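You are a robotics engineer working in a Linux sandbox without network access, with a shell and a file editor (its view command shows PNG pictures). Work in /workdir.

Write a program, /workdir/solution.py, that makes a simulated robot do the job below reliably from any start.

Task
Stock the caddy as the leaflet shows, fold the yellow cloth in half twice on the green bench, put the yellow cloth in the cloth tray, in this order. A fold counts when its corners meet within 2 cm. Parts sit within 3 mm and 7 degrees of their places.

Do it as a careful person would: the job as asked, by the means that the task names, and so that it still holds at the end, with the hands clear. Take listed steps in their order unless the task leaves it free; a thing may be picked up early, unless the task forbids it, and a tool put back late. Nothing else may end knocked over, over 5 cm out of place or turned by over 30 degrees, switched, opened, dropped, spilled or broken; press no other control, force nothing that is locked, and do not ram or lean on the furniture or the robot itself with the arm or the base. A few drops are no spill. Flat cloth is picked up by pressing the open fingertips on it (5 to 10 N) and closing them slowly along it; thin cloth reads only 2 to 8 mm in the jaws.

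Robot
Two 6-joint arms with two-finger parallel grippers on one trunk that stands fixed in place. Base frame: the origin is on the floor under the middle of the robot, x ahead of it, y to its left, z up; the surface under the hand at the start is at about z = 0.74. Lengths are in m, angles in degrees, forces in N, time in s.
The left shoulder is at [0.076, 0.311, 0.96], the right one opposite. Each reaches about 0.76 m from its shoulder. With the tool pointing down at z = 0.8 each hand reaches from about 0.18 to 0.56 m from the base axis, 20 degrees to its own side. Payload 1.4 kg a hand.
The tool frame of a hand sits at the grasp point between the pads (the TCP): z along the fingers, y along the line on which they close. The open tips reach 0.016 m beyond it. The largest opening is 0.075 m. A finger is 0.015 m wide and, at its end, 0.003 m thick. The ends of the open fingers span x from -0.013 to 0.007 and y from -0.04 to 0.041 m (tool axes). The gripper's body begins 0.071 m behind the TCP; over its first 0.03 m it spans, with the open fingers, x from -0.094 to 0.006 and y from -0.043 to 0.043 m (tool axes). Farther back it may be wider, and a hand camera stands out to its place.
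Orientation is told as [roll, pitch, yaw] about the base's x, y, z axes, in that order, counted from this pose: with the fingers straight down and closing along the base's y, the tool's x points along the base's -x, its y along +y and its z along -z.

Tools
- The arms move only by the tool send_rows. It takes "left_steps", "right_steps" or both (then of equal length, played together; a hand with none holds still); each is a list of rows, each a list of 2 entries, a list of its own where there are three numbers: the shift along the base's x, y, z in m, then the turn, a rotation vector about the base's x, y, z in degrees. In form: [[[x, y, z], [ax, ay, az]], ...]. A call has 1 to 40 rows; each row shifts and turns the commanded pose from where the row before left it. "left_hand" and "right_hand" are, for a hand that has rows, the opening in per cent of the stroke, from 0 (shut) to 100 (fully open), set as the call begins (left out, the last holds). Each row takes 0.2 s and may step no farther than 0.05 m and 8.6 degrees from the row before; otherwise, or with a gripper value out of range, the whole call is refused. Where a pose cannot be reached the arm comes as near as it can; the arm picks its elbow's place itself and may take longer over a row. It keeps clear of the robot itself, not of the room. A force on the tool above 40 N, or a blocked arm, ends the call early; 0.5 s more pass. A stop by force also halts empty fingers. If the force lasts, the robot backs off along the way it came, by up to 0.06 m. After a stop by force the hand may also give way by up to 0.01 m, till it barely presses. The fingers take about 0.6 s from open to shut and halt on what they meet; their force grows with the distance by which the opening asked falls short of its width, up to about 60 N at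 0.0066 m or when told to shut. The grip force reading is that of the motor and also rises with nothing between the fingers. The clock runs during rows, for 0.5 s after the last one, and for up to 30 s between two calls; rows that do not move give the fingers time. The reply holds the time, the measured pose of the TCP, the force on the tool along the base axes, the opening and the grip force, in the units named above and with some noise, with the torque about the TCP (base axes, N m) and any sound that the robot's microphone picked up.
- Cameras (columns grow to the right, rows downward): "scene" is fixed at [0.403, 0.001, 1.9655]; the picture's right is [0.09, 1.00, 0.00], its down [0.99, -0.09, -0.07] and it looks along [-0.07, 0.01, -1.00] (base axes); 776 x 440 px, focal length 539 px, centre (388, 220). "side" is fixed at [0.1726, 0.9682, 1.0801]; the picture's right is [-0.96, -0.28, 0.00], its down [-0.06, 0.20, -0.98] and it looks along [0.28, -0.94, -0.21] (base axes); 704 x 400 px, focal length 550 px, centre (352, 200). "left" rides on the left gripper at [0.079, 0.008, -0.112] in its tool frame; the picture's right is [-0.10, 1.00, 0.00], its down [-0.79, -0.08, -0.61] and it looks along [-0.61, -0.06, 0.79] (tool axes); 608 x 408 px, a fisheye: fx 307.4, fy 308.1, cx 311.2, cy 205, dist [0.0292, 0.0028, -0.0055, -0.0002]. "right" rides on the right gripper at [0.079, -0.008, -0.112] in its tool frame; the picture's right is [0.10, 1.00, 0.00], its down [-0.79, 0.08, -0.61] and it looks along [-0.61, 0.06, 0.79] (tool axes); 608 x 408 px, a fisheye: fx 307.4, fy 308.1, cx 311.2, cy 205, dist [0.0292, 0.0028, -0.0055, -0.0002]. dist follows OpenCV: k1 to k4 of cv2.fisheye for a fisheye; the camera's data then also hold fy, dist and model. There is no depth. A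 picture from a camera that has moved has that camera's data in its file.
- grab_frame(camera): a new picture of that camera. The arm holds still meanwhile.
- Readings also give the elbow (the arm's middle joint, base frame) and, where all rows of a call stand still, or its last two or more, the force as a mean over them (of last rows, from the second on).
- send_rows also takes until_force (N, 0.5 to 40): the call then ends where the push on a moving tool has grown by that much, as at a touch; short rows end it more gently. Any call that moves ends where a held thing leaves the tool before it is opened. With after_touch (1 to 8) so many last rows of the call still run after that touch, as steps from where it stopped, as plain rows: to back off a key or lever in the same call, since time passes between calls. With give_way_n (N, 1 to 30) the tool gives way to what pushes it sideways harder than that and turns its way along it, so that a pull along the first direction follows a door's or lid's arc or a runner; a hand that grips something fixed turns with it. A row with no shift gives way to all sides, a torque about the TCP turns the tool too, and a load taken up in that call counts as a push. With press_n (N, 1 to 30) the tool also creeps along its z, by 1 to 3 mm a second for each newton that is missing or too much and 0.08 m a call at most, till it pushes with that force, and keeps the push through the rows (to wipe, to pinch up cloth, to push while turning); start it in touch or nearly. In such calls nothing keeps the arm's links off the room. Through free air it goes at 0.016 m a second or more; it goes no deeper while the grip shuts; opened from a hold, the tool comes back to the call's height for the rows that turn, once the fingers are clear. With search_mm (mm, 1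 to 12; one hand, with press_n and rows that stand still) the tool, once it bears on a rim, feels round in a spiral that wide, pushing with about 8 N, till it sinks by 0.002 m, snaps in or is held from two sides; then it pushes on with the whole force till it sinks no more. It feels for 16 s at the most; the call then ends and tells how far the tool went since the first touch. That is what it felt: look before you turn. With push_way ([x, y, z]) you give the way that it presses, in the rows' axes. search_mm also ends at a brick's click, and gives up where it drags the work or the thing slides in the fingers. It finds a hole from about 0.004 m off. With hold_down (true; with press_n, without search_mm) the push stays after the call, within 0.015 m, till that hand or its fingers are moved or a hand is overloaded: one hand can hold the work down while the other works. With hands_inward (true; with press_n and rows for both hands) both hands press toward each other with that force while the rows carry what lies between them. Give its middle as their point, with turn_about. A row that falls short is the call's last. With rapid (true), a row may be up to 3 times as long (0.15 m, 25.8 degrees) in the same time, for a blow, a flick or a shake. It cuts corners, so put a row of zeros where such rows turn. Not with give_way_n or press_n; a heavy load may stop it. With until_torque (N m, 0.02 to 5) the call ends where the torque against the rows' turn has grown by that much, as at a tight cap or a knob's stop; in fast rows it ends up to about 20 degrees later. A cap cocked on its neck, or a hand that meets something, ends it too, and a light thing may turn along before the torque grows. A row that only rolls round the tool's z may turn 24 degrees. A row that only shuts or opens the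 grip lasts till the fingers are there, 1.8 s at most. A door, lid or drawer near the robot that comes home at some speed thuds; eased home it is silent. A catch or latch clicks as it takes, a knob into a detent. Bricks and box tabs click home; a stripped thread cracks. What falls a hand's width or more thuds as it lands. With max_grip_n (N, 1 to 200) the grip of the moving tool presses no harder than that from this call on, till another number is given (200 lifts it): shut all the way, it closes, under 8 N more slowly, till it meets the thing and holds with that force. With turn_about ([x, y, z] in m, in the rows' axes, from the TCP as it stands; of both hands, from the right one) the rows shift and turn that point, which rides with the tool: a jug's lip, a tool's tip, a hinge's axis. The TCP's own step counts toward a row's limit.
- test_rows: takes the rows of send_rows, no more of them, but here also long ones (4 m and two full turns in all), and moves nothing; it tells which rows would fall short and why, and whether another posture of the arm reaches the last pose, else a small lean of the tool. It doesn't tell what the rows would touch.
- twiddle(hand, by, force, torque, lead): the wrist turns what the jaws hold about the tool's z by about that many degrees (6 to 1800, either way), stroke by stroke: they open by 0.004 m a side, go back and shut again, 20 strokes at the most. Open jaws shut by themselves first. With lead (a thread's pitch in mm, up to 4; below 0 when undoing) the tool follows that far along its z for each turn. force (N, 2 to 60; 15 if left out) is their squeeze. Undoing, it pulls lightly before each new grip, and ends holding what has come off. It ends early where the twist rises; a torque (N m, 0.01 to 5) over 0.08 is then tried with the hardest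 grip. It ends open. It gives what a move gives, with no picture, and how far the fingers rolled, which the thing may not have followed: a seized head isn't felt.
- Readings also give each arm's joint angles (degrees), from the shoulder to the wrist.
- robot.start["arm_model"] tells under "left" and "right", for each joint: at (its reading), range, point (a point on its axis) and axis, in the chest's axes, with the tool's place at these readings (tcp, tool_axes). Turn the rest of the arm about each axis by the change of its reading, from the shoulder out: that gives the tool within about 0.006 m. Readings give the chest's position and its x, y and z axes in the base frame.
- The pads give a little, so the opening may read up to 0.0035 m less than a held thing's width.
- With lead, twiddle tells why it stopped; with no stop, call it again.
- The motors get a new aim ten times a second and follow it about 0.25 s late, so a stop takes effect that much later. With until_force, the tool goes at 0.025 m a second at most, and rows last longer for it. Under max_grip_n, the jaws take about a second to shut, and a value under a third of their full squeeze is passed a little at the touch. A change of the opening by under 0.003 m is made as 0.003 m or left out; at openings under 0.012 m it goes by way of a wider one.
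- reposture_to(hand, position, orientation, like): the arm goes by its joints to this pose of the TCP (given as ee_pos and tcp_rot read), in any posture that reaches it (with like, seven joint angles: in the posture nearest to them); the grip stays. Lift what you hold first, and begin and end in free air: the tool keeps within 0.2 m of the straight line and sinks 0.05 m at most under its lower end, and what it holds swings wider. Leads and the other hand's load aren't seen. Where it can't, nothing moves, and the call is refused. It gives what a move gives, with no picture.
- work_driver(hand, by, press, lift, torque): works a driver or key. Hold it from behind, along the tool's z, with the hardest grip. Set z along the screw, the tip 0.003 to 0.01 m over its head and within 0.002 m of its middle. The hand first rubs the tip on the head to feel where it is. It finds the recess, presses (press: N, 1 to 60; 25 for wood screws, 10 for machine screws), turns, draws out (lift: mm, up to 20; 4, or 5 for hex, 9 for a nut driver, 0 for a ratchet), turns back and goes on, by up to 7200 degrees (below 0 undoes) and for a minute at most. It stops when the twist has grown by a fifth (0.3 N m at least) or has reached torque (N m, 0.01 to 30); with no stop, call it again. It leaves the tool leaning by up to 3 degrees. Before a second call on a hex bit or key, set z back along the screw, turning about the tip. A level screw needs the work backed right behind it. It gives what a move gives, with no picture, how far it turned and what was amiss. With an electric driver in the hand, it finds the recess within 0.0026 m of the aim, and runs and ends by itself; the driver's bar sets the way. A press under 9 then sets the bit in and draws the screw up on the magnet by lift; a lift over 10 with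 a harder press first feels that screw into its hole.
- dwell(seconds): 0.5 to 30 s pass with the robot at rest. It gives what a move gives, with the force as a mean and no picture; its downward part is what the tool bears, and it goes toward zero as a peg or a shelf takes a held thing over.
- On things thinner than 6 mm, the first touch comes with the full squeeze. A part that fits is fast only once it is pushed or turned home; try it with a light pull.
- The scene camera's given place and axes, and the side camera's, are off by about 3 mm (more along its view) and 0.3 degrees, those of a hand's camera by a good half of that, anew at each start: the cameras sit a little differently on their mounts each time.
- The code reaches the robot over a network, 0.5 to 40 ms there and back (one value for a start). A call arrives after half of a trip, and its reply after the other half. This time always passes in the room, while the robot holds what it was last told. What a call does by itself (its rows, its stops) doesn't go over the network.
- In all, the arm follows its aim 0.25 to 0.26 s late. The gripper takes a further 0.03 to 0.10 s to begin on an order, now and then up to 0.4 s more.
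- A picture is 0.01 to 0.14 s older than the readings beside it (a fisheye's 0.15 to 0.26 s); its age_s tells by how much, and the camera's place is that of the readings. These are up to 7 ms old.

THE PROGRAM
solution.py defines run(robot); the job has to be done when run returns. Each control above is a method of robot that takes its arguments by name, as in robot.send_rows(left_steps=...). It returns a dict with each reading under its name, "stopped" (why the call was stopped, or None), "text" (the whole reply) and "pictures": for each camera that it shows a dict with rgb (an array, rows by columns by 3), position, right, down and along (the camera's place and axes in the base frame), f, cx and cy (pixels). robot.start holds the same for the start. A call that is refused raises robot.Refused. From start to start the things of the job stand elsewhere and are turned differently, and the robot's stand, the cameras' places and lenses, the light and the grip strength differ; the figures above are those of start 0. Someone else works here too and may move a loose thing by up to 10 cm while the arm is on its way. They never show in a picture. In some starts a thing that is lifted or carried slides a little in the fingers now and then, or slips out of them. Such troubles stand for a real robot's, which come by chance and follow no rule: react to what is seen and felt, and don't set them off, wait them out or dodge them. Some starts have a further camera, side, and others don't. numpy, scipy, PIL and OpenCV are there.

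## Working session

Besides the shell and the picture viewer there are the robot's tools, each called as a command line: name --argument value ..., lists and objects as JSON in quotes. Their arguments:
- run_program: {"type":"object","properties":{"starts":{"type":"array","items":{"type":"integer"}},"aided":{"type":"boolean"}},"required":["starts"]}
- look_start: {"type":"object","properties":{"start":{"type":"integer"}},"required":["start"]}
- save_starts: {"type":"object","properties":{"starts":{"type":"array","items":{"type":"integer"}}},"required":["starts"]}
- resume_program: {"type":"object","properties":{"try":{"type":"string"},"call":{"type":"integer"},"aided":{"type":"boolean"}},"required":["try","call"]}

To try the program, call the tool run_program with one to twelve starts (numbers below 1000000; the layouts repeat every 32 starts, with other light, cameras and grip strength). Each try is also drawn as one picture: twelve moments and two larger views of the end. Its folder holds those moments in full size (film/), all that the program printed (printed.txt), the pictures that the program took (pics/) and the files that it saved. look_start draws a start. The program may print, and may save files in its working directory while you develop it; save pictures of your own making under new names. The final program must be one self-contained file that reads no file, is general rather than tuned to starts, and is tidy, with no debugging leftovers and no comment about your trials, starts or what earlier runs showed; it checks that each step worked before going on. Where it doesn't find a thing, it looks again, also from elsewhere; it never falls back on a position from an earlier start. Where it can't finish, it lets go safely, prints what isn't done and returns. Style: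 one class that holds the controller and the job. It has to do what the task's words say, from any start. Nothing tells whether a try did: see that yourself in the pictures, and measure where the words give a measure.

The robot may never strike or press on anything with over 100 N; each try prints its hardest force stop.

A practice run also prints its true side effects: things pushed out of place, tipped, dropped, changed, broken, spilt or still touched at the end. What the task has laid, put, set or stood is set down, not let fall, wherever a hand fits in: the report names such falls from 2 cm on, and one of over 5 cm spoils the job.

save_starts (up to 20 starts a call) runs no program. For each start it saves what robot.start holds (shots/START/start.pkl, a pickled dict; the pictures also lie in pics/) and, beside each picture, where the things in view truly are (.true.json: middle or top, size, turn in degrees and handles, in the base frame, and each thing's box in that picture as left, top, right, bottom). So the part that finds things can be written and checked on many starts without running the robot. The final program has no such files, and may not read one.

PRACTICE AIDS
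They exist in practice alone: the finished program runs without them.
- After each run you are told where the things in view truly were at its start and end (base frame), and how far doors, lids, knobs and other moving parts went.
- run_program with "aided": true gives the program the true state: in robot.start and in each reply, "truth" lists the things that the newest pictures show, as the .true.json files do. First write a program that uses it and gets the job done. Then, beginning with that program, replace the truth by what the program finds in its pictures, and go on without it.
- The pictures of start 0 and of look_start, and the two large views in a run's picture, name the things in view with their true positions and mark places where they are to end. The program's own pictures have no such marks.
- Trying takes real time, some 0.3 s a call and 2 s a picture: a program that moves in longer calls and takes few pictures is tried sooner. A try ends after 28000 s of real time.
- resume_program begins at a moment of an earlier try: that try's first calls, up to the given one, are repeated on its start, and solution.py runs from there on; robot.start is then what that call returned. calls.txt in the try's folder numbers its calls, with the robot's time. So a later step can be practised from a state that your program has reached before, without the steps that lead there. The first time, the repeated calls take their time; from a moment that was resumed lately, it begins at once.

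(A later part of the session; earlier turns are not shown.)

```bash
cd /workdir; cat src/b_vision.py
```

```text
# ---------------------------------------------------------------- pictures

# A tone is (log red/green, log blue/green, log brightness), each less that of the bench. A colour is
# a streak in the first two, from its pale end to its deep one, with a width and a range of brightness.
COLOURS = {
    "bench": ((0, 0), (0, 0), 0.07, -0.8, 0.35), "grey": ((0.2, 0.11), (0.25, 0.21), 0.07, -1.5, 1.3),
    "white": ((0.2, 0.11), (0.23, 0.2), 0.1, 0.2, 1.5), "label": ((0.19, 0.07), (0.13, 0.31), 0.09, -0.8, 0.4),
    "black": ((0.07, 0.04), (0.25, 0.11), 0.17, -3, -0.65), "murky": ((0.02, -0.04), (0.42, -0.19), 0.12, -1.9, -0.6),
    "brown": ((0.35, -0.04), (0.74, -0.34), 0.13, -2, -0.45), "yellow": ((0.32, -0.42), (0.34, -0.9), 0.17, -1, 0.7),
    "orange": ((0.7, -0.28), (0.9, -1.0), 0.14, -0.9, 0.6), "red": ((0.72, -0.02), (1.27, -0.16), 0.15, -1.8, 0.1),
    "purple": ((0.16, 0.3), (0.54, 0.81), 0.11, -1.6, -0.3), "blue": ((-0.06, 0.45), (-0.38, 0.91), 0.17, -1.5, 0.4),
    "green": ((-0.22, -0.14), (-0.58, -0.39), 0.11, -1.2, 0.3),
}


def likeness(tones, colour, shade=0.0):
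    """How well tones match a colour, from 0 to 1. shade is how much darker it may be than in the open."""
    pale, deep, width, darkest, brightest = COLOURS[colour]
    red, blue, light = tones[..., 0] - pale[0], tones[..., 1] - pale[1], tones[..., 2]
    dr, db = deep[0] - pale[0], deep[1] - pale[1]
    depth = np.clip((red * dr + blue * db) / (dr ** 2 + db ** 2 + 1e-9), 0, 1)
    aside = np.maximum(np.hypot(red - depth * dr, blue - depth * db) - width, 0)
    return np.exp(-((aside / 0.04) ** 2 + ((light - np.clip(light, darkest - shade, brightest)) / 0.15) ** 2) / 2)


def camera_pose(picture):
    return pose(picture["position"], Rotation.from_matrix(
        np.array([picture["right"], picture["down"], picture["along"]]).T).as_matrix())


def view_of(picture, usual_tone):
    """A picture made ready for measuring. usual_tone stands in where little of the bench shows."""
    rgb = picture["rgb"].astype(np.float32)
    logs = np.log(cv2.GaussianBlur(rgb, (0, 0), 0.8) + 8)
    tones = np.dstack([logs[..., 0] - logs[..., 1], logs[..., 2] - logs[..., 1], logs.mean(2)])
    bench = (tones[..., 0] < -0.1) & (tones[..., 0] > -0.42) & (tones[..., 1] < 0.02) & (tones[..., 2] > 3.5)
    tone = np.median(tones[bench], 0) if bench.sum() > 4000 else usual_tone
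    tones -= tone
    weight, light = (cv2.blur(cv2.blur(layer.astype(np.float32), (61, 61)), (61, 61))
                     for layer in (bench, bench * tones[..., 2]))
    tones[..., 2] -= light / (weight + 0.01)
    return Bag(image=cv2.GaussianBlur(np.log(rgb + 20), (0, 0), 0.6), tones=tones, tone=tone,
               clear=np.ones(bench.shape, np.uint8), pose=camera_pose(picture), shade=0.0,
               focal=np.array([picture["f"], picture.get("fy", picture["f"])]),
               centre=np.array([picture["cx"], picture["cy"]]),
               fisheye=np.array(picture["dist"]) if picture.get("model") == "fisheye" else None)


def pixels(view, points):
    """Where points, given in the camera's axes, show in its picture."""
    if view.fisheye is None:
        return points[..., :2] / np.maximum(points[..., 2:], 1e-3) * view.focal + view.centre
    aside = np.maximum(np.hypot(points[..., 0], points[..., 1]), 1e-9)
    angle = np.minimum(np.arctan2(aside, points[..., 2]), 1.5)
    bent = angle * np.polyval([*view.fisheye[::-1], 1], angle ** 2)
    return points[..., :2] * (bent / aside)[..., None] * view.focal + view.centre


def project(view, points):
    return pixels(view, apply(inv(view.pose), points))


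def sample(image, spots):
    """The image's values at pixel positions of any shape; zero outside it."""
    flat = spots.reshape(-1, 2).astype(np.float32)
    padded = np.resize(flat, (len(flat) // 1024 + 1, 1024, 2)) if len(flat) else np.zeros((1, 1024, 2), np.float32)
    values = cv2.remap(image, padded, None, cv2.INTER_LINEAR).reshape(-1, *image.shape[2:])
    return values[:len(flat)].reshape(spots.shape[:-1] + image.shape[2:])


def mask_out(view, hulls):
    """Marks the picture's rim and what lies behind convex pieces, given by their corners, as not clear."""
    for corners in hulls:
        points = corners[:, None] + np.linspace(0, 1, 7)[:, None, None, None] * (corners - corners[:, None])
        points = apply(inv(view.pose), points.reshape(-1, 3))
        points = points[unit(points)[:, 2] > 0.3]
        if len(points):
            cv2.fillConvexPoly(view.clear, cv2.convexHull(pixels(view, points).astype(np.int32)), 0)
    if view.fisheye is not None:
        view.clear &= cv2.circle(np.zeros_like(view.clear), tuple(int(c) for c in view.centre), 340, 1, -1)
    view.clear = cv2.erode(view.clear, np.ones((9, 9), np.uint8), borderValue=0)


def colour_support(view, kind, points, normals, shifts=0, seen=True):
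    """How well the colours agree with a kind whose skin lies at points, which may hold many placings."""
    spots = project(view, points) + shifts
    weights = np.maximum((unit(view.pose[:3, 3] - points) * normals).sum(-1) - 0.15, 0) * seen
    total = weights.sum(-1) + 1e-6
    weights = weights * sample(view.clear, spots)
    tones = sample(view.tones, spots)
    matches, shares = [], []
    for colour, band in kind.bands:
        area = weights[..., band].sum(-1)
        matches.append((weights[..., band] * likeness(tones[..., band, :], colour, view.shade)).sum(-1) / (area + 1e-6))
        shares.append(np.minimum(area / total, 0.15) + 1e-6)
    logs = (np.log(np.array(matches) + 0.1) * shares).sum(0) / np.sum(shares, 0)
    return (np.exp(logs) - 0.1) * np.minimum(weights.sum(-1) / total / 0.3, 1)


def contrast(change):
    """The size of a change in the log image, counting colour more than brightness."""
    light = change.mean(-1, keepdims=True)
    return np.sqrt(light[..., 0] ** 2 + 3 * ((change - light) ** 2).sum(-1))


def firmness(slope):
    return slope ** 2 / (slope ** 2 + 0.04 ** 2)


def visible_edges(view, kind, frame, others):
    """The visible edge points in the kind's frame, their pixels, their normals there, and the share in view."""
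    eye = view.pose[:3, 3]
    step = 4 * norm(eye - apply(frame, kind.middle)) / view.focal[0]
    points, directions = edges(kind.shape, apply(inv(frame), eye), max(step, kind.reach / 25))
    own = ~hidden(apply(frame, points), eye, [(kind, frame)])
    points, directions = points[own], directions[own]
    spots = project(view, apply(frame, points))
    along = unit(project(view, apply(frame, points + 1e-4 * directions)) - spots)
    keep = sample(view.clear, spots) > 0
    keep[keep] = ~hidden(apply(frame, points[keep]), eye, others)
    return points[keep], spots[keep], along[keep, ::-1] * (-1, 1), keep.sum() / max(len(keep), 1)


def nearest_edges(offsets, slopes, expected, spread):
    """On each profile across an edge, the firm step nearest to where it is expected, and its weight."""
    peaks = (slopes[:, 1:-1] >= slopes[:, :-2]) & (slopes[:, 1:-1] > slopes[:, 2:])
    merit = peaks * firmness(slopes[:, 1:-1]) * np.exp(-0.5 * ((offsets[1:-1] - expected[:, None]) / spread) ** 2)
    row, best = np.arange(len(slopes)), merit.argmax(1)
    before, top, after = (slopes[row, best + k] for k in range(3))
    fine = np.clip(0.25 * (before - after) / np.minimum(before - 2 * top + after, -1e-9), -0.25, 0.25)
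    return offsets[best + 1] + fine, merit[row, best]


def best_shift(view, kind, frame, spots, normals, radius):
    """The shift in the picture, within a radius, at which a kind's edges and colours agree best."""
    span = np.arange(-radius, radius + 0.1, max(1.0, radius / 24))
    shifts = lattice(span, span)
    shifts = shifts[norm(shifts, axis=1) <= radius, None]
    few = slice(None, None, len(spots) // 150 + 1)
    at, across = spots[few] + shifts, normals[few]
    support = firmness(contrast(sample(view.image, at + across) - sample(view.image, at - across)) / 2)
    merit = (support * sample(view.clear, at)).mean(1) * (1 - 0.2 * (norm(shifts[:, 0], axis=1) / radius) ** 2)
    likely = np.argsort(-merit)[:150]
    colours = colour_support(view, kind, apply(frame, kind.points), kind.normals @ frame[:3, :3].T, shifts[likely])
    return shifts[likely[np.argmax(merit[likely] * (0.3 + colours))], 0]


def register(view, kind, frame, covariance, others):
    """Fits a kind's edges to the picture, starting from a pose with the covariance of its twist.

    Gives None if too little of it would show; else the twist found, its covariance, the share
    of the thing that is in view, and how well its edges and colours agree with the picture.
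    """
    twist, information, offsets = np.zeros(6), inv(covariance), np.arange(-7, 7.1, 0.5)
    for stage, spread in enumerate((None, 2.5, 1.6, 1.0)):
        placed = frame @ nudge(twist)
        points, spots, normals, share = visible_edges(view, kind, placed, others)
        if len(points) < 10 or share < 0.15:
            return None
        moved = [project(view, apply(frame @ nudge(twist + step), points)) for step in 1e-5 * np.eye(6)]
        jacobian = np.stack([((there - spots) * normals).sum(1) / 1e-5 for there in moved], 1)
        if stage == 0:
            radius = 3.5 * np.sqrt(np.percentile(((jacobian @ covariance) * jacobian).sum(1), 80))
            if radius > 3:
                shift = best_shift(view, kind, placed, spots, normals, min(radius, 60))
                weighted = jacobian.T / len(points)
                twist = np.linalg.solve(information + weighted @ jacobian, weighted @ (normals @ shift))
            continue
        line = spots[:, None] + np.arange(-7.5, 7.6, 0.5)[:, None] * normals[:, None]
        beside = normals[:, None, ::-1] * (-1, 1)
        profile = sum(sample(view.image, line + k * beside) for k in (-1.5, 0, 1.5)) / 3
        slopes, start = contrast(profile[:, 2:] - profile[:, :-2]), twist
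        for _ in range(3):
            found, weights = nearest_edges(offsets, slopes, jacobian @ (twist - start), spread)
            weighted = jacobian.T * weights
            posterior = inv(information + weighted @ jacobian)
            twist = posterior @ weighted @ (found + jacobian @ start)
    placed = frame @ nudge(twist)
    points = apply(placed, kind.points)
    colours = colour_support(view, kind, points, kind.normals @ placed[:3, :3].T,
                             seen=~hidden(points, view.pose[:3, 3], others))
    return Bag(twist=twist, covariance=posterior, pose=placed, share=share, edges=weights.mean(),
               quality=weights.mean() * np.sqrt(max(colours, 0)), surprise=np.sqrt(twist @ information @ twist))


def convincing(fit, least=0.33):
    return fit is not None and fit.edges > 0.42 and fit.quality > least


def resting(kind, lying):
    """A kind's poses on the bench about the vertical through its middle: upright, or on its side."""
    if not lying:
        yaws = [0] if kind.round else np.arange(0, 90 if kind is TRAY else 180, 7.5) * DEG
        return [pose(TABLE * UP, rot_z(yaw)) for yaw in yaws]
    return [pose((TABLE + kind.half[0]) * UP, rot_z(yaw) @ rot_y(np.pi / 2)) @ pose(-kind.middle[2] * UP)
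            for yaw in np.arange(0, 360, 12) * DEG]


def resting_doubt(frame, shift, yaw, tipping=0.2 * DEG):
    """The covariance of the twist of a thing that rests on the bench, but only roughly at this pose."""
    axes = np.kron(np.eye(2), frame[:3, :3])
    return axes.T @ np.diag(np.square([shift, shift, 0.08 * tipping, tipping, tipping, yaw])) @ axes


def on_bench(view, points):
    """The share of the clear ones among points, along their last axis but one, that show bench or cloth."""
    spots = project(view, points)
    clear, tones = sample(view.clear, spots), sample(view.tones, spots)
    return (clear * np.maximum(likeness(tones, "bench"), likeness(tones, "yellow"))).sum(-1) / (clear.sum(-1) + 1)


def detect(view, kind, places, others, lying=False):
    """The best convincing fit of a kind that rests on the bench near any of the places, or None."""
    large = kind in (CADDY, TRAY)
    offsets = np.c_[places, np.zeros(len(places))]
    radius = kind.reach if lying else norm(kind.half) if not kind.round else kind.half[0]
    ring = np.array([heading_vector(angle) for angle in np.arange(0, 360, 18) * DEG])
    surround = np.minimum(on_bench(view, offsets[:, None] + (radius + 10 * MM) * ring + TABLE * UP) / 0.55, 1)
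    core = offsets[:, None] + 0.6 * kind.half.min() * ring[::4] + TABLE * UP
    core = core + UP * (kind.half[0] if lying else kind.middle[2] * np.linspace(0.5, 1.8, 5)[:, None])
    promising = (surround > 0.5) & (on_bench(view, core) < (0.3 if large else 0.7))
    offsets, surround = offsets[promising], surround[promising]
    few = np.random.default_rng(0).permutation(len(kind.points))[:50 if large else 140]
    sketch = Bag(bands=[(colour, band[few]) for colour, band in kind.bands])
    frames, merits, fits = resting(kind, lying), [], []
    for frame in frames:
        merits.append(surround * colour_support(view, sketch, apply(frame, kind.points[few]) + offsets[:, None],
                                                kind.normals[few] @ frame[:3, :3].T))
        if not lying and not kind.round:
            margin = apply(frame, loop(kind.shape[0], 12 * MM, 0, kind.reach / 3)[0])
            merits[-1] *= 0.5 + 0.5 * on_bench(view, margin + offsets[:, None])
    merits = np.array(merits)
    for _ in range(6):
        if merits.size == 0 or merits.max() < 0.2:
            break
        which, where = np.unravel_index(merits.argmax(), merits.shape)
        merits[:, norm(offsets - offsets[where], axis=1) < 0.3 * kind.reach] = 0
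        for spin in (0, 180) if kind is CADDY else (0,) if large or kind.round else (0, -15, 15, -30, 30):
            frame = pose(offsets[where], rot_z(spin * DEG)) @ frames[which]
            yaw = 0.01 * DEG if kind.round and not lying else 6 * DEG
            fit = register(view, kind, frame, resting_doubt(frame, 4 * MM, yaw), others)
            if convincing(fit, 0.47) and fit.share > 0.4 and not overlaps(kind, fit.pose, others):
                fits.append(fit)
    return max(fits, key=lambda fit: fit.quality, default=None)


def overlaps(kind, frame, others):
    middle = apply(frame, kind.middle)
    return any((abs(apply(inv(there), middle)[:2]) < other.half + 0.4 * kind.half.min()).all()
               and abs(apply(inv(there), middle)[2]) < other.height + 0.04 for other, there in others)


def table_map(view, layer, height=TABLE, cell=CELL):
    """A layer of the picture laid out on a level plane, and the place of each of its cells."""
    xs, ys = np.arange(0.1, 1.1, cell), np.arange(-0.85, 0.85, cell)
    places = lattice(xs, ys, [height]).reshape(len(xs), len(ys), 3)
    return sample(layer.astype(np.float32), project(view, places)), places


def room_map(view, *colours):
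    """A function that tells how far places lie within the part of the bench that shows these colours; outside, below 0."""
    layer, places = table_map(view, np.max([likeness(view.tones, colour) for colour in colours], 0) * view.clear)
    inside = cv2.medianBlur((layer > 0.15).astype(np.uint8), 5)
    depth = CELL * (cv2.distanceTransform(inside, cv2.DIST_L2, 5) - cv2.distanceTransform(1 - inside, cv2.DIST_L2, 5))
    return lambda points: sample(depth, (points[..., 1::-1] - places[0, 0, 1::-1]) / CELL)


def largest_patch(mask):
    count, labels, stats, _ = cv2.connectedComponentsWithStats(mask.astype(np.uint8))
    return labels == 1 + stats[1:, cv2.CC_STAT_AREA].argmax() if count > 1 else np.zeros(mask.shape, bool)


def find_leaflet(view, others):
    """The four corners of the leaflet that leans back behind the work, foot first, or None."""
    paper, places = table_map(view, likeness(view.tones, "white") * view.clear)
    bench = largest_patch(table_map(view, likeness(view.tones, "bench"))[0] > 0.5).astype(np.uint8)
    cv2.fillConvexPoly(bench, cv2.convexHull(cv2.findNonZero(bench)), 1)
    paper = (paper > 0.3) & (places[..., 0] > 0.56) & (bench > 0)
    for kind, frame in others:
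        paper &= (abs(apply(inv(frame), places)[..., :2]) > kind.half + 0.012).any(-1)
    paper = largest_patch(cv2.morphologyEx(paper.astype(np.uint8), cv2.MORPH_CLOSE, np.ones((5, 5), np.uint8)))
    if paper.sum() < 300:
        return None
    hull = cv2.approxPolyDP(cv2.convexHull(places[paper][:, :2].astype(np.float32)), 0.008, True)[:, 0]
    sides = [(a, b) for a, b in zip(hull, np.roll(hull, -1, 0)) if a[1] - b[1] > max(1.7 * abs(a[0] - b[0]), 0.12)]
    if not sides:
        return None
    foot = np.c_[np.array(min(sides, key=lambda side: side[0][0] + side[1][0])), [TABLE] * 2]
    return np.r_[foot, foot + 0.125 * np.cross(UP, unit(foot[1] - foot[0])) + 0.265 * UP]


def cloth_patch(view):
    """The yellow cloth on the bench: its area, the points of its outline, and which of them are in clear view."""
    cell = CELL / 2
    yellow, places = table_map(view, likeness(view.tones, "yellow", view.shade), TABLE + MM, cell)
    clear = table_map(view, view.clear, TABLE + MM, cell)[0] > 0.99
    patch = cv2.morphologyEx(((yellow > 0.5) & clear).astype(np.uint8), cv2.MORPH_CLOSE, np.ones((3, 3), np.uint8))
    contours = cv2.findContours(patch, cv2.RETR_EXTERNAL, cv2.CHAIN_APPROX_NONE)[0]
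    areas = np.array([cv2.contourArea(contour) * cell ** 2 for contour in contours])
    if areas.max(initial=0) < 0.001:
        return None
    kept = np.flatnonzero(areas > (0.5 if view.fisheye is None else 0.05) * areas.max())
    columns, rows = np.concatenate([contours[k][:, 0] for k in kept]).T
    free = cv2.erode(clear.astype(np.uint8), np.ones((5, 5), np.uint8))[rows, columns] > 0
    return Bag(area=areas[kept].sum(), rim=places[rows, columns], free=free)


def fit_corners(outline, corners, band):
    """Moves the sides of a four-cornered figure onto the outline points near them. Also tells which sides were seen."""
    lines, seen = [], []
    for start, end in zip(corners, np.roll(corners, -1, 0)):
        length, along = norm(end - start), unit(end - start)
        across = np.cross(along, UP)
        share, aside = (outline - start) @ along / length, (outline - start) @ across
        near = (abs(share - 0.5) < 0.47) & (abs(aside) < band)
        basis, aside, ends = np.c_[1 - share, share][near], aside[near], np.zeros(2)
        seen.append(near.sum() >= 12)
        if seen[-1]:
            ends += np.median(aside)
            for spread in (band, band / 2, 4 * MM, 3 * MM, 2 * MM, 2 * MM):
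                weighted = basis.T / (1 + ((aside - basis @ ends) / spread) ** 2) ** 2
                ends = np.linalg.solve(weighted @ basis + 0.02 * np.array([[1.01, -1], [-1, 1.01]]), weighted @ aside)
        lines.append(np.cross(np.r_[(start + ends[0] * across)[:2], 1], np.r_[(end + ends[1] * across)[:2], 1]))
    crossings = np.cross(np.roll(lines, 1, 0), lines)
    return np.c_[crossings[:, :2] / crossings[:, 2:], [TABLE] * 4], seen


def corners_of(patch):
    """The four corners of a patch of cloth, anticlockwise from the near right one."""
    box = np.c_[cv2.boxPoints(cv2.minAreaRect(patch.rim[:, :2].astype(np.float32))), [TABLE] * 4]
    box = box[np.argsort([wrap(bearing(corner - box.mean(0))) for corner in box])]
    return fit_corners(patch.rim[patch.free], box, 0.025)[0]
```

```bash
cd /workdir; cat src/d_caddy.py
```

```text
    # ---- finding the things

    def look_from_above(self):
        """Parks the arms and brings all that the scene camera shows up to date."""
        self.park(*HANDS)
        seen = self.look("scene")
        for name in KINDS:
            if name in self.things and name not in seen and self.things[name].parent is None:
                self.find(name, within=0.14) or self.find(name)
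            elif name not in self.things:
                self.find(name)
            if name == "tray" and self.leaflet is None:
                self.leaflet = find_leaflet(self.view, self.bodies())
                mask_out(self.view, [] if self.leaflet is None else [self.leaflet])
        self.overview = self.view

    def search_for(self, name):
        """Finds a thing that is not where it was: from above, then with a hand from several sides."""
        hand = "right" if name == "tray" else "left"
        last = self.frame(name)[:3, 3] if name in self.things else None
        if name in ITEMS:
            self.things.pop(name, None)
        if not self.children(hand):
            self.look_from_above()
            if name in self.view.seen or name in ITEMS and self.find(name, lying=True):
                return
        places = [] if last is None else [(last, 0.0), (last, 0.35), (last, -0.35)]
        places += [(SHOULDER[hand] + reach * heading_vector(angle * DEG), 0.0)
                   for reach in (0.3, 0.5) for angle in (30, 0, -20 if hand == "right" else -30)]
        for place, side in places:
            if name in self.peer(hand, place, side) or self.find(name) or name in ITEMS and self.find(name, lying=True):
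                return
        raise RuntimeError(f"the {name} is nowhere to be seen")

    def confirm(self, hand, name):
        """Looks with a hand. True if the thing is where it was thought, False if it had to be found anew."""
        lying = not self.upright(name)
        if name in self.look(hand):
            quality = self.view.seen[name].quality
            return name not in ITEMS or quality > 0.7 or not self.find(name, 0.015, lying, better_than=quality + 0.1)
        if not self.find(name, 0.14, lying):
            self.search_for(name)
        return False

    def upright(self, name):
        return self.frame(name)[2, 2] > 0.9

    # ---- choosing how to hold an item

    def socket(self, name):
        return self.frame("caddy") @ pose(np.r_[ITEMS[name].socket, FLOOR] * MM)

    @staticmethod
    def width(name, grasp):
        """An item's width between the fingers, which grasp it at this pose in its own frame."""
        kind = ITEMS[name]
        return 2 * (kind.half.max() if kind.round else abs(grasp[:2, 1]) @ kind.half)

    def best_placing(self, name, seat, grasp, obstacles):
        """The least strain with which a grasp sets an item on a seat, and the item's turn about its axis for that."""
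        spins = [pose(rotation=rot_z(angle * DEG)) for angle in range(0, 360, 10 if ITEMS[name].round else 180)]
        strains = [strain_of("left", seat @ spin @ grasp, self.width(name, grasp) + 8 * MM, obstacles) for spin in spins]
        return min(strains), spins[np.argmin(strains)]

    @staticmethod
    def grasps(name, upright):
        """Groups of grasps in an item's frame, which hold it alike but for its symmetry, each with its strain."""
        kind = ITEMS[name]
        for hold, (tilt, back) in itertools.product(kind.holds, UPRIGHT_GRASPS if upright else LYING_GRASPS):
            for headings in [np.arange(0, 360, 10)] if kind.round else [(0, 180), (90, 270)]:
                group = [pose((hold * UP - back * np.sign(tilt) * heading_vector(heading * DEG)) * MM,
                              leaning(heading * DEG, tilt * DEG)) for heading in headings]
                if hand_distance(apply(inv(group[0]), kind.points), STROKE).min() > 2 * MM:
                    yield group, (((tilt - 12) / 35) ** 2 if upright else (back / 8) ** 2) + abs(hold - kind.holds[0]) / 8

    def plan(self, name, start, seat):
        """The least strain with which an item goes from start to seat in one grasp, and that grasp."""
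        obstacles = self.obstacles(name)
        best = Bag(strain=np.inf, grasp=None, seat=seat)
        for group, strain in self.grasps(name, min(start[2, 2], seat[2, 2]) > 0.9):
            if strain < best.strain:
                strain += self.best_placing(name, seat, group[0], obstacles)[0]
            if strain < best.strain:
                opening = self.width(name, group[0]) + 16 * MM
                strains = [strain + strain_of("left", start @ grasp, opening, obstacles) for grasp in group]
                if min(strains) < best.strain:
                    best.strain, best.grasp = min(strains), group[np.argmin(strains)]
        return best

    def free_spots(self, name):
        """A few places on the bench, apart from each other, where the left hand has room to set an item down."""
        places = lattice(np.arange(0.2, 0.7, 0.02), np.arange(-0.2, 0.7, 0.02))
        room = np.minimum(room_map(self.overview, "bench")(places) + 0.025, 0.1)
        room = np.minimum(room, cKDTree(self.obstacles(name)[:, :2]).query(places)[0])
        reach = norm(places - SHOULDER["left"][:2], axis=1)
        merit = np.where((room > 0.055) & (places[:, 0] > 0.25) & (reach < 0.5), room - 0.3 * abs(reach - 0.36), -1)
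        spots = []
        while len(spots) < 3 and merit.max() > -1:
            spots.append(np.r_[places[merit.argmax()], 0])
            merit[norm(places - spots[-1][:2], axis=1) < 0.1] = -1
        return spots

    def stopovers(self, name, lying=False):
        """Poses on the bench, each with the strain that it takes to get the item from there into its socket."""
        options = []
        for spot in self.free_spots(name):
            standing = [shifted(frame, spot) for frame in resting(ITEMS[name], False)[::4]]
            standing = [(seat, self.plan(name, seat, self.socket(name)).strain) for seat in standing]
            if lying:
                seat, strain = min(standing, key=lambda option: option[1])
                laid = [shifted(frame, spot) for frame in resting(ITEMS[name], True)[::3]]
                standing = [(frame, strain + self.plan(name, frame, seat).strain) for frame in laid]
            options += [option for option in standing if option[1] < np.inf]
        return options

    def route(self, name):
        """The next move of an item: into its socket if that is easy, else to a stopover on the bench."""
        start = self.frame(name)
        direct = self.plan(name, start, self.socket(name))
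        moves = [(direct.strain, Bag(grasp=direct.grasp, seat=None))] if self.upright(name) else []
        for lying in (False,) if self.upright(name) else (False, True):
            if min((strain for strain, _ in moves), default=np.inf) > (8 if self.upright(name) else 30):
                for seat, onward in self.stopovers(name, lying):
                    move = self.plan(name, start, seat)
                    moves.append((move.strain + onward + 4, move))
        strain, move = min(moves, key=lambda option: option[0], default=(np.inf, None))
        if strain == np.inf:
            raise RuntimeError(f"there is no way to take hold of the {name}")
        return move

    # ---- stocking the caddy

    def held(self, name):
        """The left tool's pose in the frame of an item."""
        return inv(self.frame(name)) @ self.frame("left")

    def pick(self, name, grasp):
        """Takes an item off the bench. False if it has moved meanwhile, so that the grasp must be chosen anew."""
        def goal(height):
            return shifted(self.frame(name) @ grasp, height * UP)

        width, planned = self.width(name, grasp), goal(0)
        self.grip({"left": width + 16 * MM})
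        self.travel({"left": goal(0.075)})
        for height in (0.04, 0.0):
            if not self.confirm("left", name) or norm(goal(0)[:3, 3] - planned[:3, 3]) > 0.012:
                return False
            self.move({"left": goal(height)}, pace=0.015)
        for _ in range(3):
            if name not in self.look("left"):
                raise RuntimeError(f"the {name} is not between the fingers")
            if norm(goal(0)[:3, 3] - self.frame("left")[:3, 3]) < 3.5 * MM:
                break
            self.move({"left": goal(0)})
        self.grip({"left": 0}, force=ITEMS[name].squeeze, rows=5)
        if not 0.7 * width - 2 * MM < self.arms["left"].gap < width + 5 * MM:
            raise RuntimeError(f"the fingers did not close on the {name}")
        self.attach(name, "left")
        closing = self.held(name)[:3, 1]
        self.things[name].local[1, 3] -= apply(inv(self.held(name)), self.held(name)[2, 3] * UP)[1]
        self.loosen(name, np.diag(np.square([0.5 * MM] * 3 + [1.5 * DEG] * 2 + [2 * DEG * (not ITEMS[name].round)]))
                    + np.outer(*[np.r_[closing * 2 * MM, 0, 0, 0]] * 2))
        self.look("left")
        self.move({"left": shifted(self.frame("left"), 0.03 * UP)}, pace=0.015)
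        self.check_hold(name)
        return True

    def check_hold(self, name):
        """Looks with the left hand, makes sure that it still holds the item, and gives the names of the things seen."""
        for _ in range(2):
            seen = self.look("left")
            if name in seen and self.arms["left"].gap > ITEMS[name].half.min():
                return seen
        raise RuntimeError(f"the {name} has slipped")

    def let_go(self, name, parent, seat):
        """Opens the fingers from an item that rests on a seat, and draws them up."""
        self.grip({"left": self.width(name, self.held(name)) + 8 * MM}, rows=3)
        self.enter(name, parent, seat, resting_doubt(seat, (0.7 if parent else 3) * MM, 1 * DEG))
        self.move({"left": shifted(self.frame("left"), 0.06 * UP)}, pace=0.015)
        if name not in self.look("left") and name not in self.look("left"):
            raise RuntimeError(f"the {name} did not stay where it was put")

    def set_down(self, name, seat=None):
        """Sets the held item on the bench, by default where it is easiest to carry on from."""
        options = [(seat, 0)] if seat is not None else self.stopovers(name) or self.stopovers(name, lying=True)
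        placings = [(*self.best_placing(name, seat, self.held(name), self.obstacles()), seat, onward)
                    for seat, onward in options]
        strain, spin, seat, _ = min(placings, key=lambda placing: placing[0] + placing[3], default=[np.inf] * 4)
        if strain == np.inf:
            raise RuntimeError(f"there is no room to set the {name} down")
        self.travel({"left": shifted(seat @ spin, 0.03 * UP) @ self.held(name)})
        for height in (0.008, -0.002):
            self.check_hold(name)
            self.move({"left": shifted(seat @ spin, height * UP) @ self.held(name)}, pace=0.008)
        self.check_hold(name)
        self.let_go(name, None, shifted(seat @ spin, (self.frame(name) - seat)[:3, 3] * (1, 1, 0)))

    def insert(self, name):
        """Puts the held item into its socket, or on the bench if the socket cannot be reached with this hold."""
        def lower(height, pace):
            self.move({"left": shifted(self.socket(name) @ spin, height * UP) @ self.held(name)}, pace=pace)
            if "caddy" not in self.check_hold(name) and "caddy" not in self.check_hold(name):
                raise RuntimeError("the caddy has been moved")
            return apply(inv(self.socket(name)), self.frame(name)[:3, 3])

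        depth = (RIM - FLOOR) * MM
        strain, spin = self.best_placing(name, self.socket(name), self.held(name), self.obstacles())
        if strain == np.inf:
            return self.set_down(name)
        self.travel({"left": shifted(self.socket(name) @ spin, (depth + 0.03) * UP) @ self.held(name)})
        if not self.confirm("left", "caddy"):
            return
        for _ in range(8):
            if norm(lower(depth + 0.005, 0.012)[:2]) < 4 * MM and lower(depth - 0.009, 0.006)[2] < depth - 0.005:
                break
            lower(depth + 0.015, 0.012)
        else:
            raise RuntimeError(f"the {name} does not enter its socket")
        if not any(lower(-push, 0.008)[2] < 2.5 * MM for push in (0.002, 0.005, 0.008)):
            raise RuntimeError(f"the {name} does not reach the bottom of its socket")
        self.let_go(name, "caddy", self.socket(name) @ spin)

    def stocked(self, name):
        return name in self.things and self.things[name].parent == "caddy"

    def regain(self, name):
        """After a setback: lifts the hand clear, and finds out whether it still holds the item or where that is."""
        holding = self.children("left") and self.arms["left"].gap > ITEMS[name].half.min()
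        if not holding:
            self.grip({"left": min(self.arms["left"].gap + 12 * MM, STROKE)})
        self.move({"left": shifted(self.frame("left"), 0.035 * UP)}, pace=0.015)
        if holding:
            return
        self.enter(name, "caddy", self.socket(name), resting_doubt(self.socket(name), 0.7 * MM, 1 * DEG))
        self.peer("left", self.socket(name)[:3, 3])
        if not convincing(self.view.seen.get(name), 0.5):
            self.search_for(name)

    def stock(self, name):
        """Brings an item into its socket from wherever it is."""
        upset = False
        for _ in range(8):
            try:
                if upset:
                    upset = False
                    self.regain(name)
                if name not in self.things:
                    self.search_for(name)
                if self.stocked(name):
                    return True
                if self.children("left"):
                    self.insert(name)
                    continue
                move = self.route(name)
                if self.pick(name, move.grasp) and move.seat is not None:
                    self.set_down(name, move.seat)
            except RuntimeError as trouble:
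                print(f"{name}: {trouble}")
                upset = True
        return self.stocked(name) and not upset

    def stock_caddy(self):
        """Stocks the caddy in the leaflet's steps. Within a step the far sockets come first, which leaves most room."""
        self.look_from_above()
        for name in KINDS:
            if name not in self.things:
                self.search_for(name)
        for side in (0.3, -0.3):
            self.peer("left", self.frame("caddy")[:3, 3], side)
        for step in LEAFLET_STEPS:
            for name in sorted(step, key=lambda name: -norm(self.socket(name)[:2, 3] - SHOULDER["left"][:2])):
                if not self.stock(name):
                    raise RuntimeError(f"the {name} is not in the caddy")
```

```bash
cd /workdir; cat dev/dbg.py dev/x4.py dev/v_.py dev/pv.py dev/var.py; cat dev/x2.py
```

```text
import pickle,time,traceback
np.set_printoptions(precision=1,suppress=True,linewidth=220)
TN={'caddy':'caddy','tray':'cloth tray','tissue pack':'blue tissue pack','dropper bottle':'dropper bottle','air blower':'red air blower','finger cot jar':'finger cot jar','swab tube':'swab tube','inspection torch':'purple inspection torch'}
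LOG=[]
_print=print
def note(*a): LOG.append(' '.join(map(str,a)))
def print(*a,**k): note('PRINT',*a);_print(*[str(x)[:150] for x in a])
class Tap:
    def __init__(s,robot): s.r=robot;s.start=robot.start;s.Refused=robot.Refused;s.log=[('start',{},robot.start)];s.truth={};s.time=0;s.n=0
    def __getattr__(s,k):
        def f(**kw):
            r=getattr(s.r,k)(**kw);s.log.append((k,kw,r));s.time=r.get('time',s.time);s.n+=1
            for t in r.get('truth') or []:
                if t['name']!='cloth tray' or 'top' in t: s.truth[t['name']]=t
            if k!='test_rows':
                ex=[l for l in r['text'].split('\n') if k!='grab_frame' and (not l.startswith(('left_','right_','chest','time','left joints','right joints')))]
                if ex or r['stopped']: note('    TEXT',k,r['stopped'],ex)
            return r
        return f
class Dbg(Job):
    def say(s,*a): note('[%d %.0f]'%(s.robot.n,s.robot.time),*a)
    def measure(s,camera,name,extra=None):
        f=Job.measure(s,camera,name,extra)
        if f is not None: s.notes.append('%s%s %.2f/%.2f/%.1f'%(name[:3],'' if name in s.view.seen else '!',f.edges,f.quality,f.surprise))
        return f
    notes=[]
    def look(s,camera):
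        s.notes=[];t=time.time();r=Job.look(s,camera);s.say('look',camera,'%.1fs'%(time.time()-t),'; '.join(s.notes))
        s.robot.log.append(('state',dict(camera=camera,eye=s.eye(camera),frames={n:s.frame(n) for n in [*HANDS,*s.things]},seen=r,leaflet=s.leaflet,gap={h:s.arms[h].gap for h in HANDS},parents={n:t.parent for n,t in s.things.items()}),None));return r
    def find(s,name,*a,**k):
        s.notes=[];r=Job.find(s,name,*a,**k);s.say('find',name,a,k,r,s.frame(name)[:3,3]*1000 if r else '',s.notes);return r
    def follow(s,paths,**kw):
        Job.follow(s,paths,**kw)
        if VERBOSE: s.say('  move',*['%s %s err %s'%(h,s.frame(h)[:3,3]*1000,(s.frame(h)[:3,3]-forward(h,p[-1])[:3,3])*1000) for h,p in paths.items()])
    def terr(s,n):
        t=s.robot.truth.get(TN[n])
        if t is None: return None
        return (apply(s.frame(n),KINDS[n].height/2*UP)-t.get('centre',t.get('top')))*1000
VERBOSE=False
def run(robot):
    tap=Tap(robot);j=Dbg(tap)
    try: experiment(j)
    except Exception as e: note(traceback.format_exc());_print('EXC',repr(e)[:200])
    finally: pickle.dump(tap.log,open('log.pkl','wb'));open('log.txt','w').write('\n'.join(LOG)+'\n')
def cl(j,tag,*cams):
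    if tag not in('start','FOLD1','FOLD2','TRAY','survey','apex'):
        for c in (*cams[:1],*(['scene'] if tag in('laid','lifted') else [])): j.robot.grab_frame(camera=c)
    t=j.robot.truth.get('yellow cloth');c=np.array(t['own_corners'])*1000
    j.say('CLOTH',tag,c.round().astype(int).tolist(),'top',t.get('top_z'),'open',t.get('lies_open'))
    r=lambda v:v[:2].round().astype(int).tolist()
    if tag=='FOLD1' or tag=='survey' and norm(c[0]-c[3])<100: print(tag,r(c[0]-c[3]),r(c[1]-c[2]))
    if tag in('FOLD2','TRAY'): print(tag,[r(x-c.mean(0)) for x in c],round(max(norm(a-b) for a in c for b in c)))
    return c
Dbg.cl=cl
VAR={}
def experiment(j):
    for h in HANDS: j.take_aim(h)
    j.look_from_above()
    c=cl(j,'start');V=VAR[min(VAR,key=lambda k:norm(j.scene_pose[:3,3]-k))];P.update(V);print(V)
    for side in (.3,-.4): j.peer('left',j.frame('caddy')[:3,3],side)
    j.peer('left',j.frame('caddy')[:3,3]*.5+.5*c.mean(0)/1000,-.8)
    j.park('left')
    for side in (.6,-.4,0): j.peer('right',j.frame('tray')[:3,3],side)
    j.fold_once()
    j.stow_cloth(j.fold_twice())
    j.survey_cloth();cl(j,'TRAY')
VAR={(0.0482, -0.2628, 2.2126): {}, (0.1325, -0.4108, 2.1674): {'roll': (0, 0, 0), 'side': 1}, (0.0875, -0.2556, 1.9353): {'off': (0, 0.065, 0.065), 'side': 1}, (0.0179, 0.0189, 2.2859): {'p': (0.03, 0.03, 0.03)}, (0.1656, -0.1057, 1.8593): {'roll': (20, -45, 0), 'side': 1}, (0.1386, 0.3702, 2.2171): {'off': (0, 0.03, 0.03)}, (0.2168, 0.1949, 1.9022): {'p': (0.03, 0.03, 0.03), 'side': 1, 'off': (0, 0.065, 0.05)}, (0.2568, 0.0603, 1.9212): {'p': (0.022, 0.022, 0.025), 'gap': 0.01}, (0.0648, -0.189, 1.8891): {'apex': 0.08, 'side': 1}, (0.2416, 0.0598, 1.9413): {'apex': 0.12, 'f': (5, 5, 5)}, (0.5652, -0.103, 1.9514): {'p': (0.05, 0.05, 0.05)}, (0.7039, -0.1167, 1.8937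): {'lean': (4, 6, 10), 'side': 1}}
from ov import *
o=eval('dict(%s)'%(sys.argv[2] if len(sys.argv)>2 else ''));ims=[];W=o.get('w',324)
for run,ms in eval(sys.argv[1]):
    n=0;tr=None
    for k,kw,r in load(run):
        if k not in('state','start'): n+=1
        if k=='grab_frame' and (ms(n,kw['camera']) if callable(ms) else n in ms):
            p=r['pictures'][kw['camera']];im=p['rgb']
            if kw['camera'] in('scene','side'):
                c=[t for t in r.get('truth') or [] if t['name']=='yellow cloth'];c=np.array(c[0]['centre']) if c else np.array([.42,-.08,.74])
                u=geo.proj(p,c);s=o.get('s',.3)*p['f']/norm(c-p['position']);M=np.array([[W/2/s,0,W/2-u[0]*W/2/s],[0,W/2/s,W*.336-u[1]*W/2/s]])
                im=cv2.warpAffine(im,M,(W,int(W*.671)),flags=cv2.INTER_CUBIC)
            else:
                if 'crop' in o: x=o['crop'];im=im[x[1]:x[3],x[0]:x[2]]
                im=cv2.resize(im,(W,int(W*.671)),interpolation=cv2.INTER_AREA)
            im=np.ascontiguousarray((255*(im/255.)**.8).astype(np.uint8));cv2.putText(im,'%s %d %s'%(run,n,kw['camera'][:2]),(3,14),0,.45,(255,255,255),1);ims.append(im)
geo.save(geo.grid(ims[:o.get('n',24)],1300//W),'a');print(len(ims))
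import sys,geo,numpy as np
V=eval(sys.argv[1]);out={}
for i,v in V.items(): out[tuple(float(x) for x in geo.load(i)['pictures']['scene']['position'])]=v
open('v_.py','w').write('VAR='+repr(out)+'\n')
def wrapm(name):
    f=getattr(Job,name)
    def g(s,*a,**k):
        t=time.time()
        try: r=f(s,*a,**k)
        except RuntimeError as e: s.say('<<',name,a[:1],'FAILED',e);raise
        if name=='route': s.say('== route',a[0],'tilt %.0f'%(np.arccos(-r.grasp[2,2])/DEG),None if r.seat is None else r.seat[:3,3]*1000,'%.1fs'%(time.time()-t))
        else: s.say('<<',name,a[:1],r,'gap %.1f'%(1000*s.arms['left'].gap))
        return r
    setattr(Dbg,name,g)
for n in ('route','pick','insert','set_down','regain','search_for','let_go'): wrapm(n)
_ch=Dbg.check_hold
def ch(s,n):
    r=_ch(s,n);e=apply(inv(s.socket(n)),s.frame(n)[:3,3])*1000
    if norm(e)<60: s.say('     at',n,e,'tip %.1f'%(np.arccos(min(1,s.frame(n)[2,2]))/DEG),'F',s.arms['left'].force)
    return r
Dbg.check_hold=ch
def experiment(j):
    for h in HANDS: j.take_aim(h)
    j.stock_caddy()
    j.look_from_above()
    print('STOCKED',sum(n in j.view.seen and j.stocked(n) for n in ITEMS))
```

```bash
cd /workdir; cat runs/019_start29/log.txt | cut -c1-220; echo; cat runs/019_start7/log.txt | cut -c1-200 | head -20
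```

```text
[4 8] look scene 1.5s 
[4 8] find caddy () {} True [532.8 365.7 739.9] ['cad 0.83/0.81/1.5']
[4 8] find tray () {} True [ 531.4 -381.7  739.9] ['tra 0.77/0.77/1.6']
[4 8] find tissue pack () {} True [341.4 452.2 740. ] ['tis 0.95/0.94/0.6']
[4 8] find dropper bottle () {} True [338.8 278.3 740. ] ['dro 0.86/0.75/0.6']
[4 8] find air blower () {} True [504.  134.3 740. ] ['air 0.98/0.91/0.5']
[4 8] find finger cot jar () {} True [244.4 198.3 740. ] ['fin 0.85/0.79/0.3']
[4 8] find swab tube () {} True [418.9 208.  740. ] ['swa 0.93/0.86/0.3']
[4 8] find inspection torch () {} True [326.3 192.1 740. ] ['ins 0.91/0.87/0.9']
[4 8] CLOTH start [[256, 60, 741], [303, -232, 741], [592, -171, 741], [551, 93, 741]] top 0.765 open 0.95
PRINT {'off': (0, 0.065, 0.065), 'side': 1}
[6 14] look left 3.2s cad 0.69/0.69/2.6
[8 16] look left 1.6s cad 0.72/0.71/2.1; air 0.95/0.94/1.8
[10 20] look left 2.0s 
[13 30] look right 1.9s tra 0.65/0.65/0.6; air 0.93/0.83/2.0
[15 34] look right 1.8s tra 0.69/0.69/2.2
[17 35] look right 1.5s tra 0.66/0.66/1.7
[19 38] look scene 1.2s cad 0.83/0.81/1.5; tra 0.77/0.77/1.2; tis 0.96/0.95/0.6; dro 0.87/0.75/0.6; air 0.97/0.87/1.0; fin 0.85/0.79/0.4; swa 0.94/0.85/0.3; ins 0.92/0.86/0.9
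[19 38] PLAN1 1.2338840675434843 [310. -60. 740.] [np.float64(11.0), np.float64(11.0)]
[23 50] look left 1.5s 
[23 50] SIGHT left [np.True_, np.False_, np.True_, np.True_] [-4.4 -4.6 -5.1 -0.8] [243.5  54.6 267.5 -99.7]
[24 50] look right 2.0s 
[24 50] SIGHT right [np.True_, np.True_, np.True_, np.True_] [3.8 1.  4.6 1.6] [ 272.7  -74.3  298.2 -231.7]
[26 52] look left 1.5s 
[26 52] SIGHT left [np.True_, np.False_, np.True_, np.True_] [-0.3 -1.5  0.1  0. ] [ 243.2   53.1  268.2 -103.5]
[27 52] look right 1.5s 
[27 52] SIGHT right [np.True_, np.True_, np.False_, np.False_] [ 1.9  0.3  0.6 -0.8] [ 274.5  -73.4  298.8 -232.5]
[29 54] CLOTH pressed [[256, 60, 741], [304, -232, 741], [592, -171, 741], [551, 93, 741]] top 0.765 open 0.95
[31 60] PINCH left soft 6.2 firm 2.2 [-1.3  0.4 12.4] right soft 2.4 firm 2.4 [-1.6 -0.2 10.4]
[32 60] CLOTH pinched [[272, 59, 741], [323, -225, 741], [582, -182, 741], [529, 112, 741]] top 0.756 open 0.95
[35 64] CLOTH lifted [[288, 62, 885], [329, -232, 891], [494, -214, 741], [461, 82, 741]] top 0.905 open 0.61
[37 68] CLOTH hanging [[296, 87, 1015], [290, -208, 1022], [299, -211, 755], [295, 79, 748]] top 1.035 open 0.07
[39 73] look left 2.0s air 0.95/0.92/1.6
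[39 73] SIGHT left [np.True_, np.False_, np.False_, np.True_] [-15.8   0.1 -24.3   0. ] [294.2  88.1 285.7 -72. ]
[40 73] look right 2.1s 
[40 73] SIGHT right [np.True_, np.True_, np.False_, np.False_] [-20.   -0.  -14.7   0.9] [ 290.   -48.   295.3 -207.1]
[40 73] CLOTH apex [[491, 89, 849], [486, -207, 850], [303, -207, 741], [304, 91, 742]] top 0.864 open 0.65
[43 78] CLOTH laid [[344, 83, 746], [341, -204, 749], [301, -208, 741], [304, 91, 742]] top 0.763 open 0.51
[45 79] CLOTH opened [[337, 84, 743], [328, -205, 743], [301, -208, 741], [304, 91, 742]] top 0.758 open 0.52
[49 90] look scene 1.1s cad 0.83/0.81/1.3; tra 0.77/0.76/1.2; tis 0.96/0.95/0.6; dro 0.89/0.77/0.5; air 0.98/0.92/0.7; fin 0.84/0.79/0.3; swa 0.94/0.87/0.3; ins 0.93/0.87/0.9
[49 90] CLOTH FOLD1 [[337, 84, 743], [328, -205, 743], [301, -208, 741], [304, 91, 742]] top 0.758 open 0.52
PRINT FOLD1 [33, -7] [27, 3]
[49 90] PLAN2 0.6518502740579525 right 2 10
[52 98] look right 2.2s dro 0.74/0.54/2.1; swa 0.86/0.85/0.9; ins 0.83/0.82/0.9
[52 98] SIGHT right [np.True_, np.False_, np.False_, np.True_] [ 3.6 -0.3 -0.1 -1.8] [451.5  84.9 292.2  88.2]
[54 99] look right 1.6s cad 0.73/0.65/2.2; swa 0.83/0.77/2.0; ins 0.86/0.86/2.0
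[54 99] SIGHT right [np.True_, np.True_, np.False_, np.True_] [ 9.8 -0.4  4.6  1. ] [457.6  84.6 296.9  89.2]
[56 102] CLOTH pressed [[337, 84, 743], [328, -205, 743], [301, -208, 741], [304, 91, 742]] top 0.758 open 0.52
[58 108] PINCH right soft 6.2 firm 6.2 [-1.6 -2.2  8. ]
[59 108] CLOTH pinched [[331, 88, 749], [325, -193, 743], [298, -194, 741], [318, 101, 753]] top 0.762 open 0.5
[62 111] CLOTH lifted [[327, 54, 806], [326, -188, 743], [298, -189, 741], [331, 74, 807]] top 0.812 open 0.44
[64 114] look right 1.8s air 0.97/0.92/1.0; swa 0.91/0.91/0.9; ins 0.92/0.92/0.7
[64 114] SIGHT right [np.True_, np.True_, np.False_, np.False_] [ 0.   2.3 -1.2 -1.7] [ 287.8 -188.6  442.2 -195.6]
[64 114] CLOTH apex [[318, -64, 845], [326, -188, 743], [298, -190, 741], [318, -43, 850]] top 0.859 open 0.29
[67 117] CLOTH laid [[320, -151, 776], [323, -191, 743], [297, -192, 741], [331, -137, 795]] top 0.795 open 0.27
[69 119] CLOTH opened [[317, -174, 769], [314, -193, 743], [297, -193, 741], [304, -179, 767]] top 0.773 open 0.27
[72 124] look scene 1.5s cad 0.83/0.81/1.3; tra 0.76/0.76/1.3; tis 0.95/0.94/0.5; dro 0.89/0.77/0.6; air 0.98/0.93/0.7; fin 0.86/0.81/0.4; swa 0.95/0.88/0.3; ins 0.92/0.87/0.9
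[72 124] CLOTH FOLD2 [[321, -183, 761], [310, -193, 743], [297, -193, 741], [306, -181, 746]] top 0.767 open 0.27
PRINT FOLD2 [[12, 4], [2, -6], [-12, -6], [-2, 6]] 33
[75 130] look right 1.6s 
[75 130] SIGHT right [np.True_, np.False_, np.False_, np.True_] [ 4.1  6.4  4.  -0.1] [ 294.8  -34.2  291.4 -192. ]
[77 132] look right 2.1s 
[77 132] SIGHT right [np.True_, np.False_, np.False_, np.True_] [ 0.1 14.1 -0.   0. ] [ 294.8  -26.6  291.4 -192. ]
[79 134] CLOTH pressed [[315, -183, 757], [310, -193, 743], [297, -193, 741], [298, -180, 745]] top 0.767 open 0.27
[81 140] PINCH right soft 9.0 firm 3.0 [ 0.2 -0.6 13.1]
[82 140] CLOTH pinched [[299, -176, 760], [294, -176, 756], [289, -174, 758], [285, -159, 753]] top 0.766 open 0.25
[85 145] CLOTH lifted [[328, -209, 819], [342, -204, 841], [334, -174, 920], [322, -161, 925]] top 0.932 open 0.13
[89 155] CLOTH laid [[369, -293, 759], [375, -298, 778], [545, -309, 765], [570, -321, 768]] top 0.795 open 0.24
[91 157] CLOTH opened [[369, -292, 757], [374, -297, 777], [543, -305, 745], [574, -307, 745]] top 0.794 open 0.26
[94 162] look scene 1.2s cad 0.83/0.81/1.0; tra 0.72/0.57/1.5; tis 0.96/0.95/0.5; dro 0.85/0.74/0.6; air 0.98/0.93/0.6; fin 0.85/0.80/0.3; swa 0.94/0.82/0.3; ins 0.92/0.87/0.9
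[94 162] CLOTH TRAY [[369, -292, 757], [374, -297, 777], [543, -305, 745], [574, -307, 745]] top 0.794 open 0.26
PRINT TRAY [[-96, 8], [-91, 3], [78, -5], [109, -7]] 206

[4 6] look scene 1.3s 
[4 6] find caddy () {} True [569.5 312.2 740. ] ['cad 0.78/0.78/1.4']
[4 6] find tray () {} False  []
[4 6] find tissue pack () {} True [454.6 481.5 740. ] ['tis 0.88/0.87/0.8']
[4 6] find dropper bottle () {} True [376.5 382.6 740. ] ['dro 0.86/0.78/0.7']
[4 6] find air blower () {} True [367.5 548.5 740. ] ['air 0.94/0.91/1.0']
[4 6] find finger cot jar () {} True [382.  454.1 740. ] ['fin 0.87/0.83/0.2']
[4 6] find swab tube () {} True [282.7 451.3 740. ] ['swa 0.89/0.86/0.4']
[4 6] find inspection torch () {} True [298.2 396.  740. ] ['ins 0.86/0.81/0.6']
[4 6] CLOTH start [[329, 161, 741], [353, -134, 741], [646, -95, 741], [625, 171, 741]] top 0.765 open 0.95
PRINT {}
[6 13] look left 2.9s cad 0.76/0.75/1.8; tis 0.96/0.95/1.8
[8 16] look left 1.5s cad 0.76/0.75/1.9
[10 18] look left 2.4s 
Traceback (most recent call last):
  File "solution.py", line 1580, in run
    try: experiment(j)
         ~~~~~~~~~~^^^
  File "solution.py", line 1601, in experiment
    for side in (.6,-.4,0): j.peer('right',j.frame('tray')[:3,3],side)
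```

```bash
cd /workdir/dev; python pv.py "[('19:29',lambda n,c:n>=29)]" "w=324,s=.22,n=28"
```

```text
32
```

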